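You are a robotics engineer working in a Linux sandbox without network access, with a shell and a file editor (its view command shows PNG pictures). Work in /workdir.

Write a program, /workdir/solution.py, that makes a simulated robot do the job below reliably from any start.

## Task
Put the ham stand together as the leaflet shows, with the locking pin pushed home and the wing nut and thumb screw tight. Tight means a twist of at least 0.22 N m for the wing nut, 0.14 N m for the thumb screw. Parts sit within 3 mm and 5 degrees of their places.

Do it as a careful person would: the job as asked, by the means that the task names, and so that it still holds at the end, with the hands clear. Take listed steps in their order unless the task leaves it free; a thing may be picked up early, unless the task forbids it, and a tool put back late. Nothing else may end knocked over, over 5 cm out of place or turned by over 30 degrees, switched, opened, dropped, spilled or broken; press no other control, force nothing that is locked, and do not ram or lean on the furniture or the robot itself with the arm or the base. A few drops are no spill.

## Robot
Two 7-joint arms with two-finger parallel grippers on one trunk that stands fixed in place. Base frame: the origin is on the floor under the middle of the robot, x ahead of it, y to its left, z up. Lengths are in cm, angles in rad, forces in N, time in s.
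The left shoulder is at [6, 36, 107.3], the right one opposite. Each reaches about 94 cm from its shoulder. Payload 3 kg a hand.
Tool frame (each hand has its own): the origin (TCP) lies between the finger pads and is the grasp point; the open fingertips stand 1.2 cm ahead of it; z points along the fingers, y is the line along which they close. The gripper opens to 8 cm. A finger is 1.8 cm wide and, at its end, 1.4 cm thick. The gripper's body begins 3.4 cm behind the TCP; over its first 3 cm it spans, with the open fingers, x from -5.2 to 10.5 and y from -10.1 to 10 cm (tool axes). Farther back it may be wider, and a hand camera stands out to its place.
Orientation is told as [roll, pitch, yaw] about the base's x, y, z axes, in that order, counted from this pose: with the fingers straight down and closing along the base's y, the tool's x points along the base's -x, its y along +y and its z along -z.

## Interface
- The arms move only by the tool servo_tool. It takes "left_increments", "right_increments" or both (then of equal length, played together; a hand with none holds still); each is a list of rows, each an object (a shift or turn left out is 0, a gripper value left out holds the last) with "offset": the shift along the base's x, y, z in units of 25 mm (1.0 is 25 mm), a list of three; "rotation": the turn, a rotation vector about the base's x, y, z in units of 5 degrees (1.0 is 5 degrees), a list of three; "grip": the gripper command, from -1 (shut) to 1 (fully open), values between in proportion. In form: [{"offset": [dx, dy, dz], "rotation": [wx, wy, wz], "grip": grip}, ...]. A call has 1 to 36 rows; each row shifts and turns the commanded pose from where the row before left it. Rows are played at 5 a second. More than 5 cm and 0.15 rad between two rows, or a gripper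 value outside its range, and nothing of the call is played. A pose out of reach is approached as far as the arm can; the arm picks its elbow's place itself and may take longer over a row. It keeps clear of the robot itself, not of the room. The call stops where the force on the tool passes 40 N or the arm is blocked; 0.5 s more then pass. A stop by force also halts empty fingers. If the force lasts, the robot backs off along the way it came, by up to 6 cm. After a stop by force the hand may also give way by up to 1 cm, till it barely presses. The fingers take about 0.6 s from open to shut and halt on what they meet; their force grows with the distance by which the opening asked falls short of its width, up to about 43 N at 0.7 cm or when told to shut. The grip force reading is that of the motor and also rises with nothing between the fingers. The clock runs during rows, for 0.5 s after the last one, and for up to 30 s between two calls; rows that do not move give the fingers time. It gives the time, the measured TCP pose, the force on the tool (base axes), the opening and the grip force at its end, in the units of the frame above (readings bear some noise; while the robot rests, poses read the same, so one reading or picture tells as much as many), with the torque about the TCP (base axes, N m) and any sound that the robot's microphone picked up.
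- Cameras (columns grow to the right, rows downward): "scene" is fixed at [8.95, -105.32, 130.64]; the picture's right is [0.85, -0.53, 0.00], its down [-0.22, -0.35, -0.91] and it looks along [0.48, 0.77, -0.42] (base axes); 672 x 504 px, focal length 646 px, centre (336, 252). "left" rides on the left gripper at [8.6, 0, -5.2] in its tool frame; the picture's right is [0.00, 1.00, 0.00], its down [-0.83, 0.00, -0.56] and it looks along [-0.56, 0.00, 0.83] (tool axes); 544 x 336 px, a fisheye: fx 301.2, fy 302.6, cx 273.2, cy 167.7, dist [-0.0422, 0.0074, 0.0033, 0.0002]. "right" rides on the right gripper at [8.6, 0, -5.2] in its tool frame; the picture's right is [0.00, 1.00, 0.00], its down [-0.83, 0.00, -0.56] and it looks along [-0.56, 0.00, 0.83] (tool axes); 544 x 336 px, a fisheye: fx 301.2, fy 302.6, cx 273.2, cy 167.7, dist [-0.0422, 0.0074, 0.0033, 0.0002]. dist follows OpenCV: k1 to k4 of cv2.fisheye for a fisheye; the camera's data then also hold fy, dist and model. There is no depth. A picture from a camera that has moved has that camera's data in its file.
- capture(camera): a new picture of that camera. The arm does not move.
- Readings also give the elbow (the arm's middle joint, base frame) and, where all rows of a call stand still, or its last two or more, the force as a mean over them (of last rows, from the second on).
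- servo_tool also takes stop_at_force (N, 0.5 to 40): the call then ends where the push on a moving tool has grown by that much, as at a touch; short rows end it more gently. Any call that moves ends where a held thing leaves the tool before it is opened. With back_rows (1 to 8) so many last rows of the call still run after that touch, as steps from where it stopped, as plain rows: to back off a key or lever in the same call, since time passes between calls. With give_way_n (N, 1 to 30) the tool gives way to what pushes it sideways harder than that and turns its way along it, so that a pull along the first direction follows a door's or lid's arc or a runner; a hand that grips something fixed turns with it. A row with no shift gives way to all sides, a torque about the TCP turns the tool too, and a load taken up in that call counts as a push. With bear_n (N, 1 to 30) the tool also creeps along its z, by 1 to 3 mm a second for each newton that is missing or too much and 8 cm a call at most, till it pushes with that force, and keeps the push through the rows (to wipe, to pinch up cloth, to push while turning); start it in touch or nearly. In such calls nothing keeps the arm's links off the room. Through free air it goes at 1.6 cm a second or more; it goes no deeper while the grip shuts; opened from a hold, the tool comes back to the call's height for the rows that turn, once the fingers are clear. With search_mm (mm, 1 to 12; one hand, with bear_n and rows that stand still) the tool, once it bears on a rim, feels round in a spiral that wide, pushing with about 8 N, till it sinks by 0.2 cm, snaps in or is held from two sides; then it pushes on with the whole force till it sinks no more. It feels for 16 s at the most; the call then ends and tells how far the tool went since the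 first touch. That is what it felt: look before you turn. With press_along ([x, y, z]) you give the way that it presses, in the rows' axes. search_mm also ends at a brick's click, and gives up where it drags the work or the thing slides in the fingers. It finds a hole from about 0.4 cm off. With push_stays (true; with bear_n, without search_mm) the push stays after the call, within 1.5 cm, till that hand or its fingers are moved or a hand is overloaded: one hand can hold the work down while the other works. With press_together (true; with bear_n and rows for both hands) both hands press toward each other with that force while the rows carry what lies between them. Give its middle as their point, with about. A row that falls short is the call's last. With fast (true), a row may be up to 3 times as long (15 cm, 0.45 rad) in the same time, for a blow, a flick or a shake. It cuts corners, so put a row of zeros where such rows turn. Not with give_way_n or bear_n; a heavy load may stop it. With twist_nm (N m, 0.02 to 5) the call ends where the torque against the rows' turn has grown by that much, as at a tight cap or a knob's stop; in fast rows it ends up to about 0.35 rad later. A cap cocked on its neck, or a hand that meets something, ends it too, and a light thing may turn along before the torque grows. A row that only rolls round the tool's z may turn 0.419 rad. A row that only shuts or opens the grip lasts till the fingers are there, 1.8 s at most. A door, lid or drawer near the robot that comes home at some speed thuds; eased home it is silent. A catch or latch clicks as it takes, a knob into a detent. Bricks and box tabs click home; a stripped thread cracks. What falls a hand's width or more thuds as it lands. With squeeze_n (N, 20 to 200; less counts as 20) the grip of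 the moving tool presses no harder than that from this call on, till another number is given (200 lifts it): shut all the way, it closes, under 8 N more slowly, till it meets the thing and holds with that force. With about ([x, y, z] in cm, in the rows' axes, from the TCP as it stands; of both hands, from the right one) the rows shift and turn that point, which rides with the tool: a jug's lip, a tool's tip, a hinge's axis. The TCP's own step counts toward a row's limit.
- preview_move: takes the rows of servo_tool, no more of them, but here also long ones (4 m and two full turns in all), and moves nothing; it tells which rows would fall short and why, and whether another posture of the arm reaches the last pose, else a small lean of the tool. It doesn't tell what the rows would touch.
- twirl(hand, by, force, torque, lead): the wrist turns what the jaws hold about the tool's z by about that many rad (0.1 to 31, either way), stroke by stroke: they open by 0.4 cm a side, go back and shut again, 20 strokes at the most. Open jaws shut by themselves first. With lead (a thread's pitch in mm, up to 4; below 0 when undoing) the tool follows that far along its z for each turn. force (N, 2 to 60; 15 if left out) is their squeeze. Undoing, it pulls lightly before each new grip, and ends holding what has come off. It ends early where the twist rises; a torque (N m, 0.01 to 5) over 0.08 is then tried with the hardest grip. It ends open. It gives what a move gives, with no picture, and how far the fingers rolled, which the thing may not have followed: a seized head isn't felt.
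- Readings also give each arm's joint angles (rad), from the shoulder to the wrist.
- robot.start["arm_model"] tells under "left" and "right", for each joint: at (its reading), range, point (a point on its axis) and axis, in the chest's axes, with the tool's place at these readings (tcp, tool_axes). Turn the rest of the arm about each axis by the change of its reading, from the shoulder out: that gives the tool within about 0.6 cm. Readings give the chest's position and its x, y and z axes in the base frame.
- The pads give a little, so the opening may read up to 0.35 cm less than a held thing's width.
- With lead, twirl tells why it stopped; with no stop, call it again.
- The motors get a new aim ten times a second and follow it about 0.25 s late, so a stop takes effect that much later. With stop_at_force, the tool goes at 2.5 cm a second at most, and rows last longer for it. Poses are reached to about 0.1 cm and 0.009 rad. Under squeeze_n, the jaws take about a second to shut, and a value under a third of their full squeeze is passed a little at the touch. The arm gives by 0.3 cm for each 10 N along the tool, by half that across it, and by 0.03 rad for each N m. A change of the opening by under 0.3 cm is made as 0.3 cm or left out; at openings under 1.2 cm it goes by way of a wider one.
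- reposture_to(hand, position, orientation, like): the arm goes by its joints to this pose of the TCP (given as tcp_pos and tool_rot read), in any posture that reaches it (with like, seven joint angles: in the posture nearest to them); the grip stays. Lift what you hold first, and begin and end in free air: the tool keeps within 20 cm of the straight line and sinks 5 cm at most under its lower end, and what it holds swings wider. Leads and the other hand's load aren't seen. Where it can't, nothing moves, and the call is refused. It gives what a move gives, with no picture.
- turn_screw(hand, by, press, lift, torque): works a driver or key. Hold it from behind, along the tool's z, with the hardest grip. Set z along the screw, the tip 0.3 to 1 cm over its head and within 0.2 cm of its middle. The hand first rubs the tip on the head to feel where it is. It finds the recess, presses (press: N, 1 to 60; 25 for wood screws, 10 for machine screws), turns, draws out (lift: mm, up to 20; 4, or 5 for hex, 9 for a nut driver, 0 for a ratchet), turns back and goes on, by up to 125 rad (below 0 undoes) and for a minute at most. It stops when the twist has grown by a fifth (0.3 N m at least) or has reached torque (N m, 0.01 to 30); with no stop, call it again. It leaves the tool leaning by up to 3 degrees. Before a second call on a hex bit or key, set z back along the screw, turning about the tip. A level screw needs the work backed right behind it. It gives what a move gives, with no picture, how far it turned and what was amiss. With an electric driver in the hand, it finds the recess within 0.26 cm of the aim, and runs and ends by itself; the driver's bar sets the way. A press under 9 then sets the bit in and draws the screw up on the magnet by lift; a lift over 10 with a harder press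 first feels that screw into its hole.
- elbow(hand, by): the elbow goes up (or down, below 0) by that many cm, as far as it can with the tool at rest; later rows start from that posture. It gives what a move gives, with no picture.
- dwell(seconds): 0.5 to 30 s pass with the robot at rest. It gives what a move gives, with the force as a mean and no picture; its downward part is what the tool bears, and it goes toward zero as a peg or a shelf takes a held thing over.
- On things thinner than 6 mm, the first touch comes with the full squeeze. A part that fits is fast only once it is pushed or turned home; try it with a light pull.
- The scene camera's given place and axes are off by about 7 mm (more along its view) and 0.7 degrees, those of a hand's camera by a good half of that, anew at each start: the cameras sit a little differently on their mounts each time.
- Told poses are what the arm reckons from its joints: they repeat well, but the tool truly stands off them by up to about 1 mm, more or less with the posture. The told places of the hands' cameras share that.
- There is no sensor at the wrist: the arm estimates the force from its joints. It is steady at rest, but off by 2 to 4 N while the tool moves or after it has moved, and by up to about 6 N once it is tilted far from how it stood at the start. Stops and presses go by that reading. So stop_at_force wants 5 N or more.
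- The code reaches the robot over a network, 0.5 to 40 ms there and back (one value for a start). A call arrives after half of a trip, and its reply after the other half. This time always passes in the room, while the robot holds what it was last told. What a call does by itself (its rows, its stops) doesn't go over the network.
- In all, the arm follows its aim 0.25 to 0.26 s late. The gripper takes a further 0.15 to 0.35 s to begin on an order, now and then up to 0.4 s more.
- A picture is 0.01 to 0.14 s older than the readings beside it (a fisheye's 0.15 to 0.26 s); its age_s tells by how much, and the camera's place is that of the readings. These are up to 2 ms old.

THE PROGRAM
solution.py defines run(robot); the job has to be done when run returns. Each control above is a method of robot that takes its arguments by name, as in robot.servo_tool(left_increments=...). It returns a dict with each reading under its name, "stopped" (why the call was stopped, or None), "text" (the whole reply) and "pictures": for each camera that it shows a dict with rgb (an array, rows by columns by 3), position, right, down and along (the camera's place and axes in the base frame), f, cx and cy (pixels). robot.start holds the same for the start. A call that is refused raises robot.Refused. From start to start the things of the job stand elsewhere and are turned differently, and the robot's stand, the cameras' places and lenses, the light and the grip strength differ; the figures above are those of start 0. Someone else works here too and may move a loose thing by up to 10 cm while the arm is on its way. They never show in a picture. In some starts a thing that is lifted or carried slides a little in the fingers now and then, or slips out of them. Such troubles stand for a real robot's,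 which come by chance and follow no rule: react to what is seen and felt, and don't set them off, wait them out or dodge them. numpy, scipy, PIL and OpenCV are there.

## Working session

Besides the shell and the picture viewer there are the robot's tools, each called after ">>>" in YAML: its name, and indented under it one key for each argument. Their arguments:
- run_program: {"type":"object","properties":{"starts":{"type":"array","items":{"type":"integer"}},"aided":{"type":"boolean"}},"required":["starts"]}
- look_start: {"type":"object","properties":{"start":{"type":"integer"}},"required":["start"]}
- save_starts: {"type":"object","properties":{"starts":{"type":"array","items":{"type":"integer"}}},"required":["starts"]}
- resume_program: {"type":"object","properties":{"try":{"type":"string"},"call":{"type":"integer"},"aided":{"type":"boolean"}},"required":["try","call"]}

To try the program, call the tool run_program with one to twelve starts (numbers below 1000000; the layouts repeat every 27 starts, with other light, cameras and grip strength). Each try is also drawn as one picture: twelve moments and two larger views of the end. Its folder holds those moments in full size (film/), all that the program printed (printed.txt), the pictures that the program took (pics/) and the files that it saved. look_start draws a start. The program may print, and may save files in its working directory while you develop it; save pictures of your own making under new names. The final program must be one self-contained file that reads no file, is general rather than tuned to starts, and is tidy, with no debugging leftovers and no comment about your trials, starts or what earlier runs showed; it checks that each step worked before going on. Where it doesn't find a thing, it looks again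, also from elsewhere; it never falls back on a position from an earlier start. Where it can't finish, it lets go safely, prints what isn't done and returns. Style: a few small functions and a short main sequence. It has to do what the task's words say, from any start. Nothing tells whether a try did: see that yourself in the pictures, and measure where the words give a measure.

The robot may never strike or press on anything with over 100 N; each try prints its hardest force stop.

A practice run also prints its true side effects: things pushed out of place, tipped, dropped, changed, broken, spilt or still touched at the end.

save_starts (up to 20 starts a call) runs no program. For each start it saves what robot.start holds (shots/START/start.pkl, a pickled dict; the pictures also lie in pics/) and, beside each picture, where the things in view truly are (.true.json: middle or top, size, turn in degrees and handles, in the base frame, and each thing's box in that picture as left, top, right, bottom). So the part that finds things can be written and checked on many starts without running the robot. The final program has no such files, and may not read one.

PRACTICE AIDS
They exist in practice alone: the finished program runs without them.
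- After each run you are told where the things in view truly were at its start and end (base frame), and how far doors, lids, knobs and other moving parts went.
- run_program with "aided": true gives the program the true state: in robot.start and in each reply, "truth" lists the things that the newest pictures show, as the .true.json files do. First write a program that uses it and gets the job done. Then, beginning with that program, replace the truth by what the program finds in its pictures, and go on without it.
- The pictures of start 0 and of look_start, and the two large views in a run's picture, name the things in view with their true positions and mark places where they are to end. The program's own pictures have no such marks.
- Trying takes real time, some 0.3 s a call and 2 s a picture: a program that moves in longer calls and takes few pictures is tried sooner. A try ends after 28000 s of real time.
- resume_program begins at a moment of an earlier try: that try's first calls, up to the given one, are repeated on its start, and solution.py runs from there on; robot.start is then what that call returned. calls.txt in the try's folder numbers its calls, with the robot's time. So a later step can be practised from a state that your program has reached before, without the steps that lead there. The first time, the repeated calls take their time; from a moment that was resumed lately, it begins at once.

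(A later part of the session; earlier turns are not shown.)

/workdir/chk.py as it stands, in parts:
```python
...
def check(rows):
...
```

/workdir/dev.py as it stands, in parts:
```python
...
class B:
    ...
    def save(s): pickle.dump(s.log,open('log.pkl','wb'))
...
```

```bash
cd /workdir && cat chk.py && head -c 900 c59.py && echo && tail -c 500 c59.py && echo ---- && cat pf.py | head -30 && python -c "
from PIL import Image
print(Image.open('runs/063_start410/film.png').size)"
```

```text
"true end positions (pasted from the run reply) against the leaflet's places"
import sys,numpy as np
from core import *
order=['base','upright','pin','b','b','spike','dish','collar','washer','wing nut','thumb screw']
def check(rows):
  for s,v in rows.items():
    v=np.array(v,float).reshape(11,4); P={}
    # the base's heading from its two far-apart parts (the told one is whole degrees)
    d=v[1,:2]-v[5,:2]; yaw=np.degrees(np.arctan2(-d[1],-d[0]))
    P['base']=shift(v[0,0],v[0,1],80)@turn(Z,yaw); out=[]
    for n,(k,r,pl) in LEAFLET.items(): P[n]=P[r]@pl
    for n,(k,r,pl) in LEAFLET.items():
        want=carry(P[n],k.middle); c=[i for i,o in enumerate(order) if o==n or o=='b' and 'block' in n]
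        i=min(c,key=lambda i:np.linalg.norm(v[i,:3]-want)); e=np.linalg.norm(v[i,:3]-want)*10
        ref=v[1,3] if n=='collar' else v[0,3]
        a=(v[i,3]-ref+90)%180-90 if n in('upright','collar','pin') or 'block' in n else 0
        out.append((n[:3],e,a))
    print(s,' '.join('%s %.1f%s'%(n,e,'/%+d°'%a if a else '') for n,e,a in out),'| worst %.1f mm %d°'%(max(o[1] for o in out),max(abs(o[2]) for o in out)))
from chk import check
check({
378:[63.9,-13.7,83.5,-86,63.1,-2.6,92,-87,60.5,-.4,85.2,-87,69.3,-25.8,84.3,94,60.1,-26.4,84.3,-86,64.7,-26.2,83.5,0,63.8,-13.6,83.3,0,63.1,-2.6,104.9,-87,63,.4,101.7,0,63,.4,103,0,63.3,-5.6,108.6,0],
381:[72.9,-27.6,83.5,-90,72.9,-16.4,92,-91,70.3,-14,85.2,-90,77.5,-40.1,84.3,90,68.3,-40.1,84.3,-91,72.9,-40.1,83.5,0,72.9,-27.5,83.3,0,72.8,-16.4,104.9,-90,72.9,-13.5,101.7,0,72.9,-13.5,103,0,72.8,-19.5,108.6,0],
384:[71.8,-23,83.5,-94,72.6,-11.9,92,-95,70.2,-9.3,85.2,-94,75.5,-35.8,84.3,86,66.3,-35.2,84.3,-94,70.9,-35.5,83.5,0,71.8,-23,83.3,0,72.6,-11.8,104.9,-93,72.8,-8.9,101.7,0,72.8,-8.9,103,0,72.4,-14.9,108.6,0],
385:[70.1,-34.6,83.5,-98,71.5,-23.5,92,-98,69.4,-20.8,85.2,-98,73.1,-47.6,84.3,82,63.9,-46.3,84.3,-98,68.4,-47,83.5,0,70.1,-34.6,83.3,0,71.6,-23.5,104.9,-97,72,-20.6,101.7,0,72,-20.6,103,0,71.2,-26.5,108.6,0],
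387:[70,-27.9,83.5,-94,70.7,-16.8,92
83.5,0,73.5,-18.5,83.3,0,74.2,-7.4,104.9,-95,74.5,-4.4,101.7,0,74.5,-4.4,103,0,74,-10.4,108.6,0],
404:[74.3,-34.4,83.5,-83,73,-23.3,92,-84,70.2,-21.2,85.2,-84,80.3,-46.3,84.3,97,71.2,-47.3,84.3,-83,75.8,-46.7,83.5,0,74.4,-34.4,83.3,0,73,-23.3,104.9,-83,72.7,-20.3,101.7,0,72.7,-20.4,103,0,73.4,-26.3,108.6,0],
409:[56.9,-11.9,83.5,90,57,-23,92,89,59.5,-25.4,85.2,90,52.2,.6,84.3,-90,61.4,.6,84.3,90,56.8,.6,83.5,0,56.9,-11.9,83.3,0,57,-23,104.9,89,56.9,-25.9,101.7,0,57,-26,103,0,57.1,-20,108.6,0]})
----
"views from a final try's pictures"
import glob,json,cv2,numpy as np,types
from core import *
class A: pass
MOUNT=pose((8.6,0,-5.2),Rotation.from_matrix(np.c_[(0,1,0),(-.83,0,-.56),(-.56,0,.83)]).as_matrix())
ARMS={}
def pview(run,i,width=8):
    f=sorted(glob.glob('/workdir/runs/%s/pics/*.png'%run),key=lambda f:int(f.split('/')[-1].split('_')[0]))[3:][i]
    j=json.load(open(f[:-3]+'json')); j['rgb']=cv2.imread(f)[...,::-1]; side=f.split('_')[-1][:-4]
    a=ARMS.setdefault(side,A()); a.side=side; a.width=width; a.mount=getattr(a,'mount',MOUNT); a.note=lambda r:r
    a.tool=pose(j['position'],Rotation.from_matrix(np.c_[j['right'],j['down'],j['along']]).as_matrix())@inv(MOUNT)
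    a.robot=types.SimpleNamespace(dwell=lambda **k:0,capture=lambda **k:{'pictures':{side:j}})
    return View(a)
def draw(v,things):
    im=np.ascontiguousarray(v.lens['rgb'][...,::-1]); im=cv2.resize(np.uint8(255*(im/255)**.7),None,fx=1.45,fy=1.45)
    for t in things:
        for p in v.outline(t,things)[1]: cv2.circle(im,tuple(int(x) for x in (p+.5)*1.45),1,(0,255,0),-1)
    return im
(1280, 1000)
```

View /workdir/runs/063_start433/film.png

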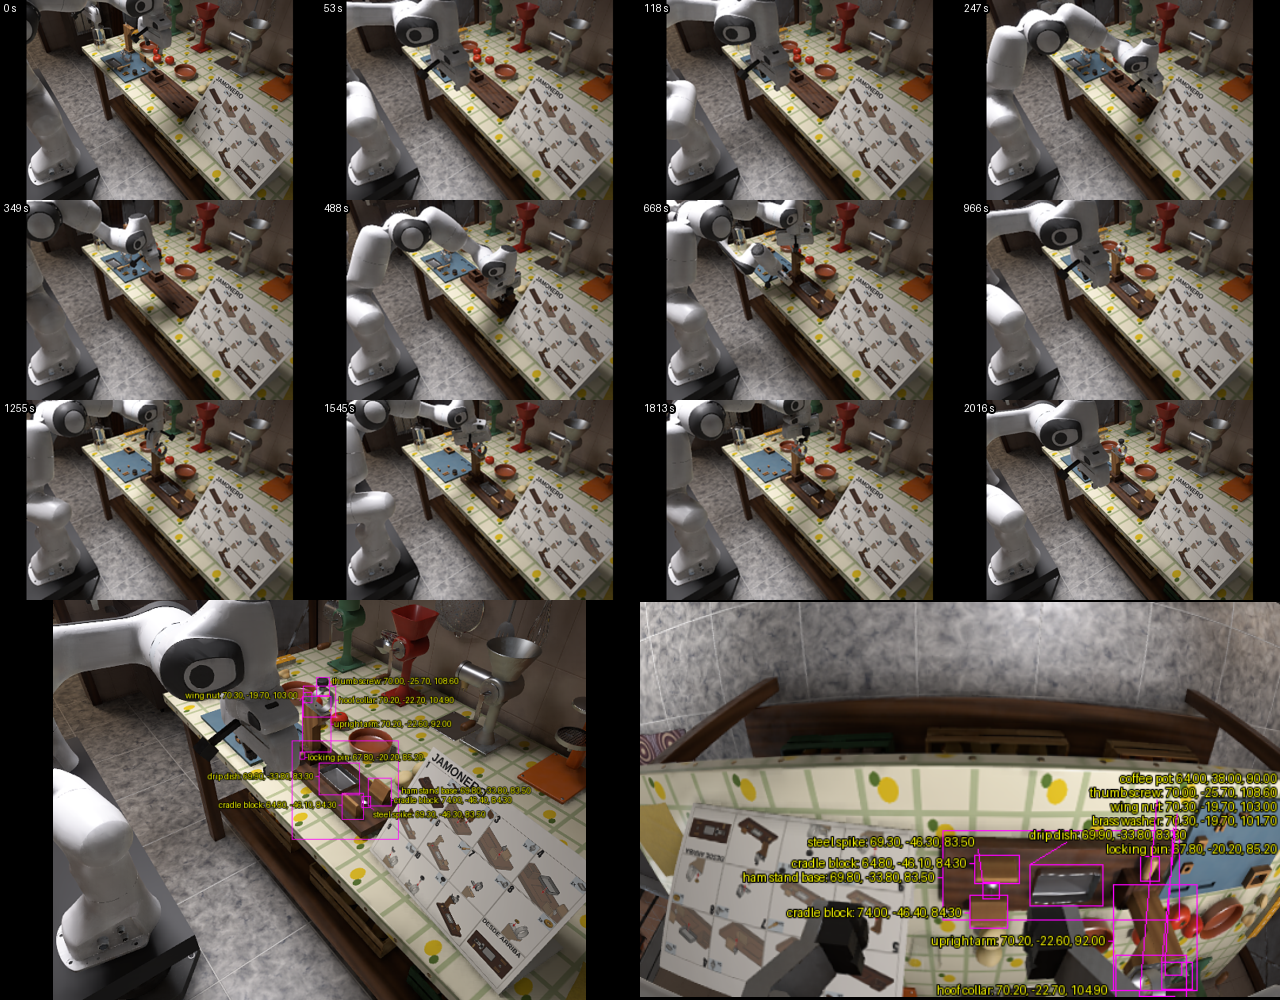

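```bash
cd /workdir && cat > c63.py <<'EOF'
from chk import check
check({
410:[69.2,-25.1,83.5,-88,68.9,-14.0,92,-88,66.3,-11.7,85.2,-88,74.2,-37.5,84.3,91,65.0,-37.7,84.3,-88,69.6,-37.6,83.5,0,69.2,-25.2,83.3,0,69.0,-13.9,104.9,-86,68.8,-11.0,101.7,0,68.9,-11.0,103,0,69.2,-17.0,108.6,0],
413:[71.9,-19.3,83.5,-92,72.1,-8.2,92,-92,69.7,-5.7,85.2,-92,76.1,-31.9,84.3,89,66.9,-31.7,84.3,-92,71.5,-31.8,83.5,0,71.8,-19.3,83.3,0,72.2,-8.1,104.9,-92,72.3,-5.2,101.7,0,72.2,-5.2,103,0,72.1,-11.2,108.6,0],
414:[70.4,-27.8,83.5,-94,71.1,-16.7,92,-95,68.8,-14.1,85.2,-95,74.2,-40.5,84.3,86,65.0,-40.0,84.3,-94,69.6,-40.3,83.5,0,70.4,-27.9,83.3,0,71.2,-16.7,104.9,-93,71.4,-13.8,101.7,0,71.4,-13.7,103,0,71.0,-19.7,108.6,0],
415:[72.9,-15.0,83.5,-91,73.1,-3.9,92,-91,70.6,-1.5,85.2,-91,77.3,-27.6,84.3,89,68.1,-27.4,84.3,-91,72.7,-27.6,83.5,0,73.0,-14.9,83.3,0,73.2,-3.8,104.9,-89,73.2,-0.8,101.7,0,73.1,-0.9,103,0,73.2,-6.9,108.6,0],
416:[70.0,-24.1,83.5,-97,71.4,-13.1,92,-98,69.2,-10.4,85.1,-98,73.0,-37.1,84.3,83,63.8,-35.9,84.3,-97,68.4,-36.6,83.5,0,70.0,-24.1,83.3,0,71.4,-13.0,104.9,-98,71.8,-10.1,101.7,0,71.8,-10.2,103,0,71.0,-16.1,108.6,0],
418:[65.2,-13.1,83.5,-96,66.3,-2.0,92,-97,64.0,0.6,85.2,-97,68.5,-26.0,84.3,84,59.4,-25.1,84.3,-96,63.9,-25.5,83.5,0,65.2,-13.0,83.3,0,66.3,-2.0,104.9,-96,66.6,1.0,101.7,0,66.6,0.9,103,0,66.0,-5.0,108.6,0],
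420:[71.3,-28.9,83.5,-86,70.6,-17.8,92,-87,67.9,-15.6,85.2,-87,76.7,-41.0,84.3,94,67.5,-41.6,84.3,-87,72.1,-41.4,83.5,0,71.3,-28.9,83.3,0,70.5,-17.8,104.9,-87,70.4,-14.9,101.7,0,70.4,-14.8,103,0,70.7,-20.9,108.6,0],
421:[73.4,-20.5,83.5,-89,73.2,-9.3,92,-89,70.6,-7.0,85.2,-89,78.2,-32.9,84.3,91,69.1,-33.0,84.3,-89,73.6,-33.0,83.5,0,73.5,-20.5,83.3,0,73.2,-9.4,104.9,-88,73.1,-6.4,101.7,0,73.2,-6.4,103,0,73.4,-12.4,108.6,0],
424:[67.8,-17.9,83.5,-88,67.3,-6.7,92,-89,64.7,-4.4,85.2,-89,72.8,-30.2,84.3,92,63.6,-30.5,84.3,-88,68.2,-30.3,83.5,0,67.7,-17.9,83.3,0,67.3,-6.7,104.9,-88,67.3,-3.8,101.7,0,67.3,-3.8,103,0,67.5,-9.8,108.6,0],
427:[58.1,-11.7,83.5,87,57.6,-22.8,92,86,60.0,-25.3,85.2,87,54.1,1.0,84.3,-93,63.3,0.6,84.3,87,58.7,0.8,83.5,0,58.2,-11.8,83.3,0,57.6,-22.8,104.9,88,57.4,-25.8,101.7,0,57.4,-25.8,103,0,57.7,-19.7,108.6,0],
429:[61.5,-24.6,83.5,-95,62.5,-13.5,92,-96,60.3,-10.9,85.2,-96,64.9,-37.4,84.3,85,55.8,-36.6,84.3,-96,60.4,-37.0,83.5,0,61.5,-24.6,83.3,0,62.6,-13.5,104.9,-95,62.9,-10.5,101.7,0,62.9,-10.5,103,0,62.3,-16.5,108.6,0],
433:[69.8,-33.8,83.5,-92,70.2,-22.6,92,-93,67.8,-20.2,85.2,-93,74.0,-46.4,84.3,88,64.8,-46.1,84.3,-92,69.3,-46.3,83.5,0,69.9,-33.8,83.3,0,70.2,-22.7,104.9,-94,70.3,-19.7,101.7,0,70.3,-19.7,103,0,70.0,-25.7,108.6,0]})
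EOF
OMP_NUM_THREADS=1 python c63.py; cmp solution.py keep/final_v7.py && cmp solution.py runs/063_start433/solution.py && echo "solution.py is the tried file"; grep -n "^NUT_TWIST\|SCREW_TWIST *=\|NUT_TWIST *[,=]" solution.py; grep -h Trouble runs/063_*/printed.txt | sort | uniq -c; python - <<'EOF'
from PIL import Image, ImageDraw
import glob
sheet = Image.new('RGB', (1600, 1080))
for k, d in enumerate(sorted(glob.glob('/workdir/runs/063_*'))):
    f = sorted(glob.glob(d + '/film/*.png'))[-1]
    im = Image.open(f).convert('RGB'); w, h = im.size
    im = im.crop((int(w*.17), 0, int(w*.8), int(h*.72))).resize((400, 360))
    ImageDraw.Draw(im).text((4, 4), d[-3:], fill=(255, 255, 0))
    sheet.paste(im, (k % 4 * 400, k // 4 * 360))
sheet.save('/workdir/pics/ends63.png')
EOF
```

```text
410 fir 0.4 sec 0.7/-1° spi 0.3 dis 1.0 upr 0.8 pin 0.3 col 1.5/+2° was 1.0 win 1.3 thu 2.4 | worst 2.4 mm 2°
413 fir 1.0 sec 0.7/+1° spi 0.8 dis 1.0 upr 1.2 pin 0.5 col 0.8 was 1.1 win 0.8 thu 0.1 | worst 1.2 mm 1°
414 fir 0.4 sec 0.7 spi 0.3 dis 1.0 upr 0.7/-1° pin 0.9/-1° col 1.1/+2° was 1.6 win 1.2 thu 0.9 | worst 1.6 mm 2°
415 fir 0.3 sec 0.4 spi 1.0 dis 1.4 upr 0.8 pin 0.4 col 1.3/+2° was 1.6 win 0.7 thu 1.6 | worst 1.6 mm 2°
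416 fir 0.7 sec 0.4 spi 1.0 dis 0.2 upr 0.9/-1° pin 1.0/-1° col 0.6 was 1.0 win 1.1 thu 0.4 | worst 1.1 mm 1°
418 fir 0.5 sec 0.2 spi 0.5 dis 1.0 upr 0.7/-1° pin 0.7/-1° col 0.6/+1° was 1.3 win 0.7 thu 0.5 | worst 1.3 mm 1°
420 fir 0.7/-1° sec 0.9 spi 0.3 dis 0.2 upr 0.7/-1° pin 0.3/-1° col 1.1 was 1.2 win 0.7 thu 1.2 | worst 1.2 mm 1°
421 fir 1.1 sec 0.3 spi 0.1 dis 1.0 upr 0.8 pin 0.7 col 0.7/+1° was 1.2 win 0.7 thu 1.4 | worst 1.4 mm 1°
424 fir 1.2 sec 0.6 spi 1.2 dis 1.0 upr 1.2/-1° pin 1.3/-1° col 1.1/+1° was 1.1 win 0.7 thu 0.1 | worst 1.3 mm 1°
427 fir 0.5 sec 0.2 spi 0.2 dis 1.4 upr 0.8/-1° pin 0.1 col 0.7/+2° was 1.1 win 0.8 thu 0.9 | worst 1.4 mm 2°
429 fir 0.5/-1° sec 0.8 spi 0.5 dis 0.2 upr 0.7/-1° pin 1.1/-1° col 1.2/+1° was 1.8 win 1.7 thu 0.9 | worst 1.8 mm 1°
433 fir 0.6 sec 1.1 spi 0.3 dis 1.0 upr 0.9/-1° pin 0.2/-1° col 0.7/-1° was 1.1 win 0.7 thu 1.1 | worst 1.1 mm 1°
solution.py is the tried file
1570:BINDING, NUT_TWIST, SCREW_TWIST = .36, .42, .3      # N m
      1 Trouble: the base does not slide
      1 Trouble: the board and the base are not clear in the pictures
      1 Trouble: the dish does not go down
      1 Trouble: the first block has slipped out
      1 Trouble: the hand met something on its way to the dish
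      1 Trouble: the jaws missed the wing nut
      1 Trouble: the left arm finds no free way
      2 Trouble: the second block has slipped out
      2 Trouble: the spike has slipped out
      2 Trouble: the thumb screw does not go down
      1 Trouble: the wing nut has slipped out
```

View /workdir/pics/ends63.png

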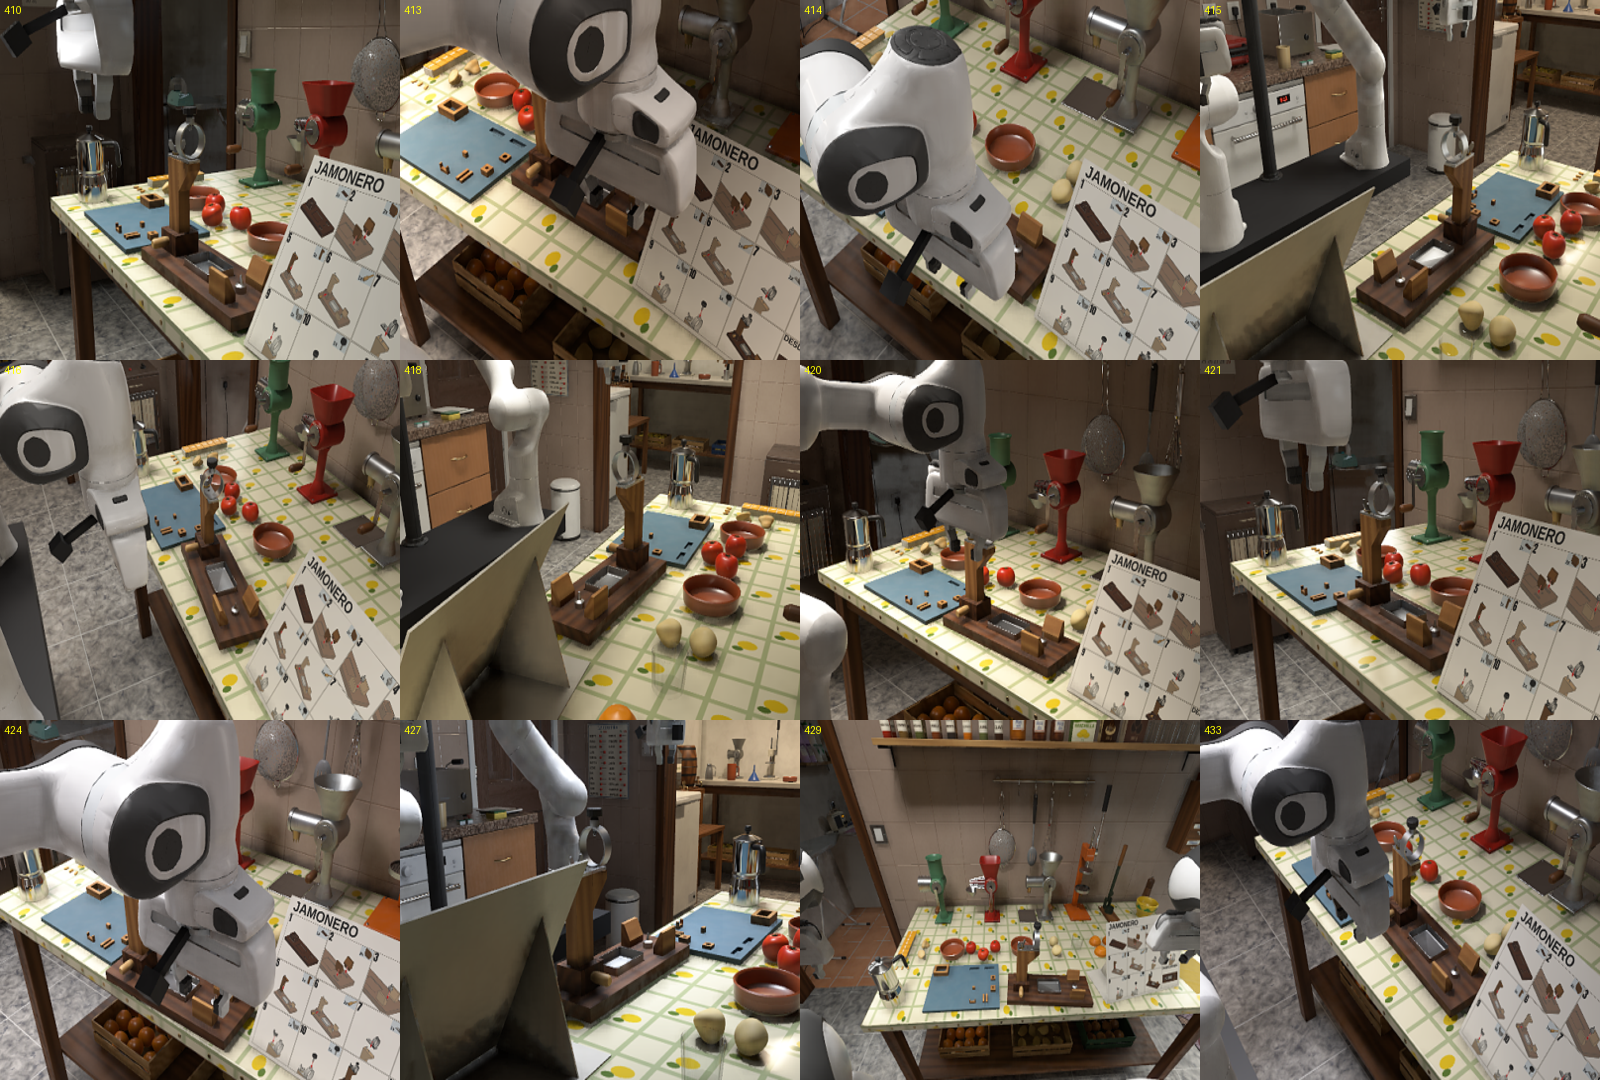

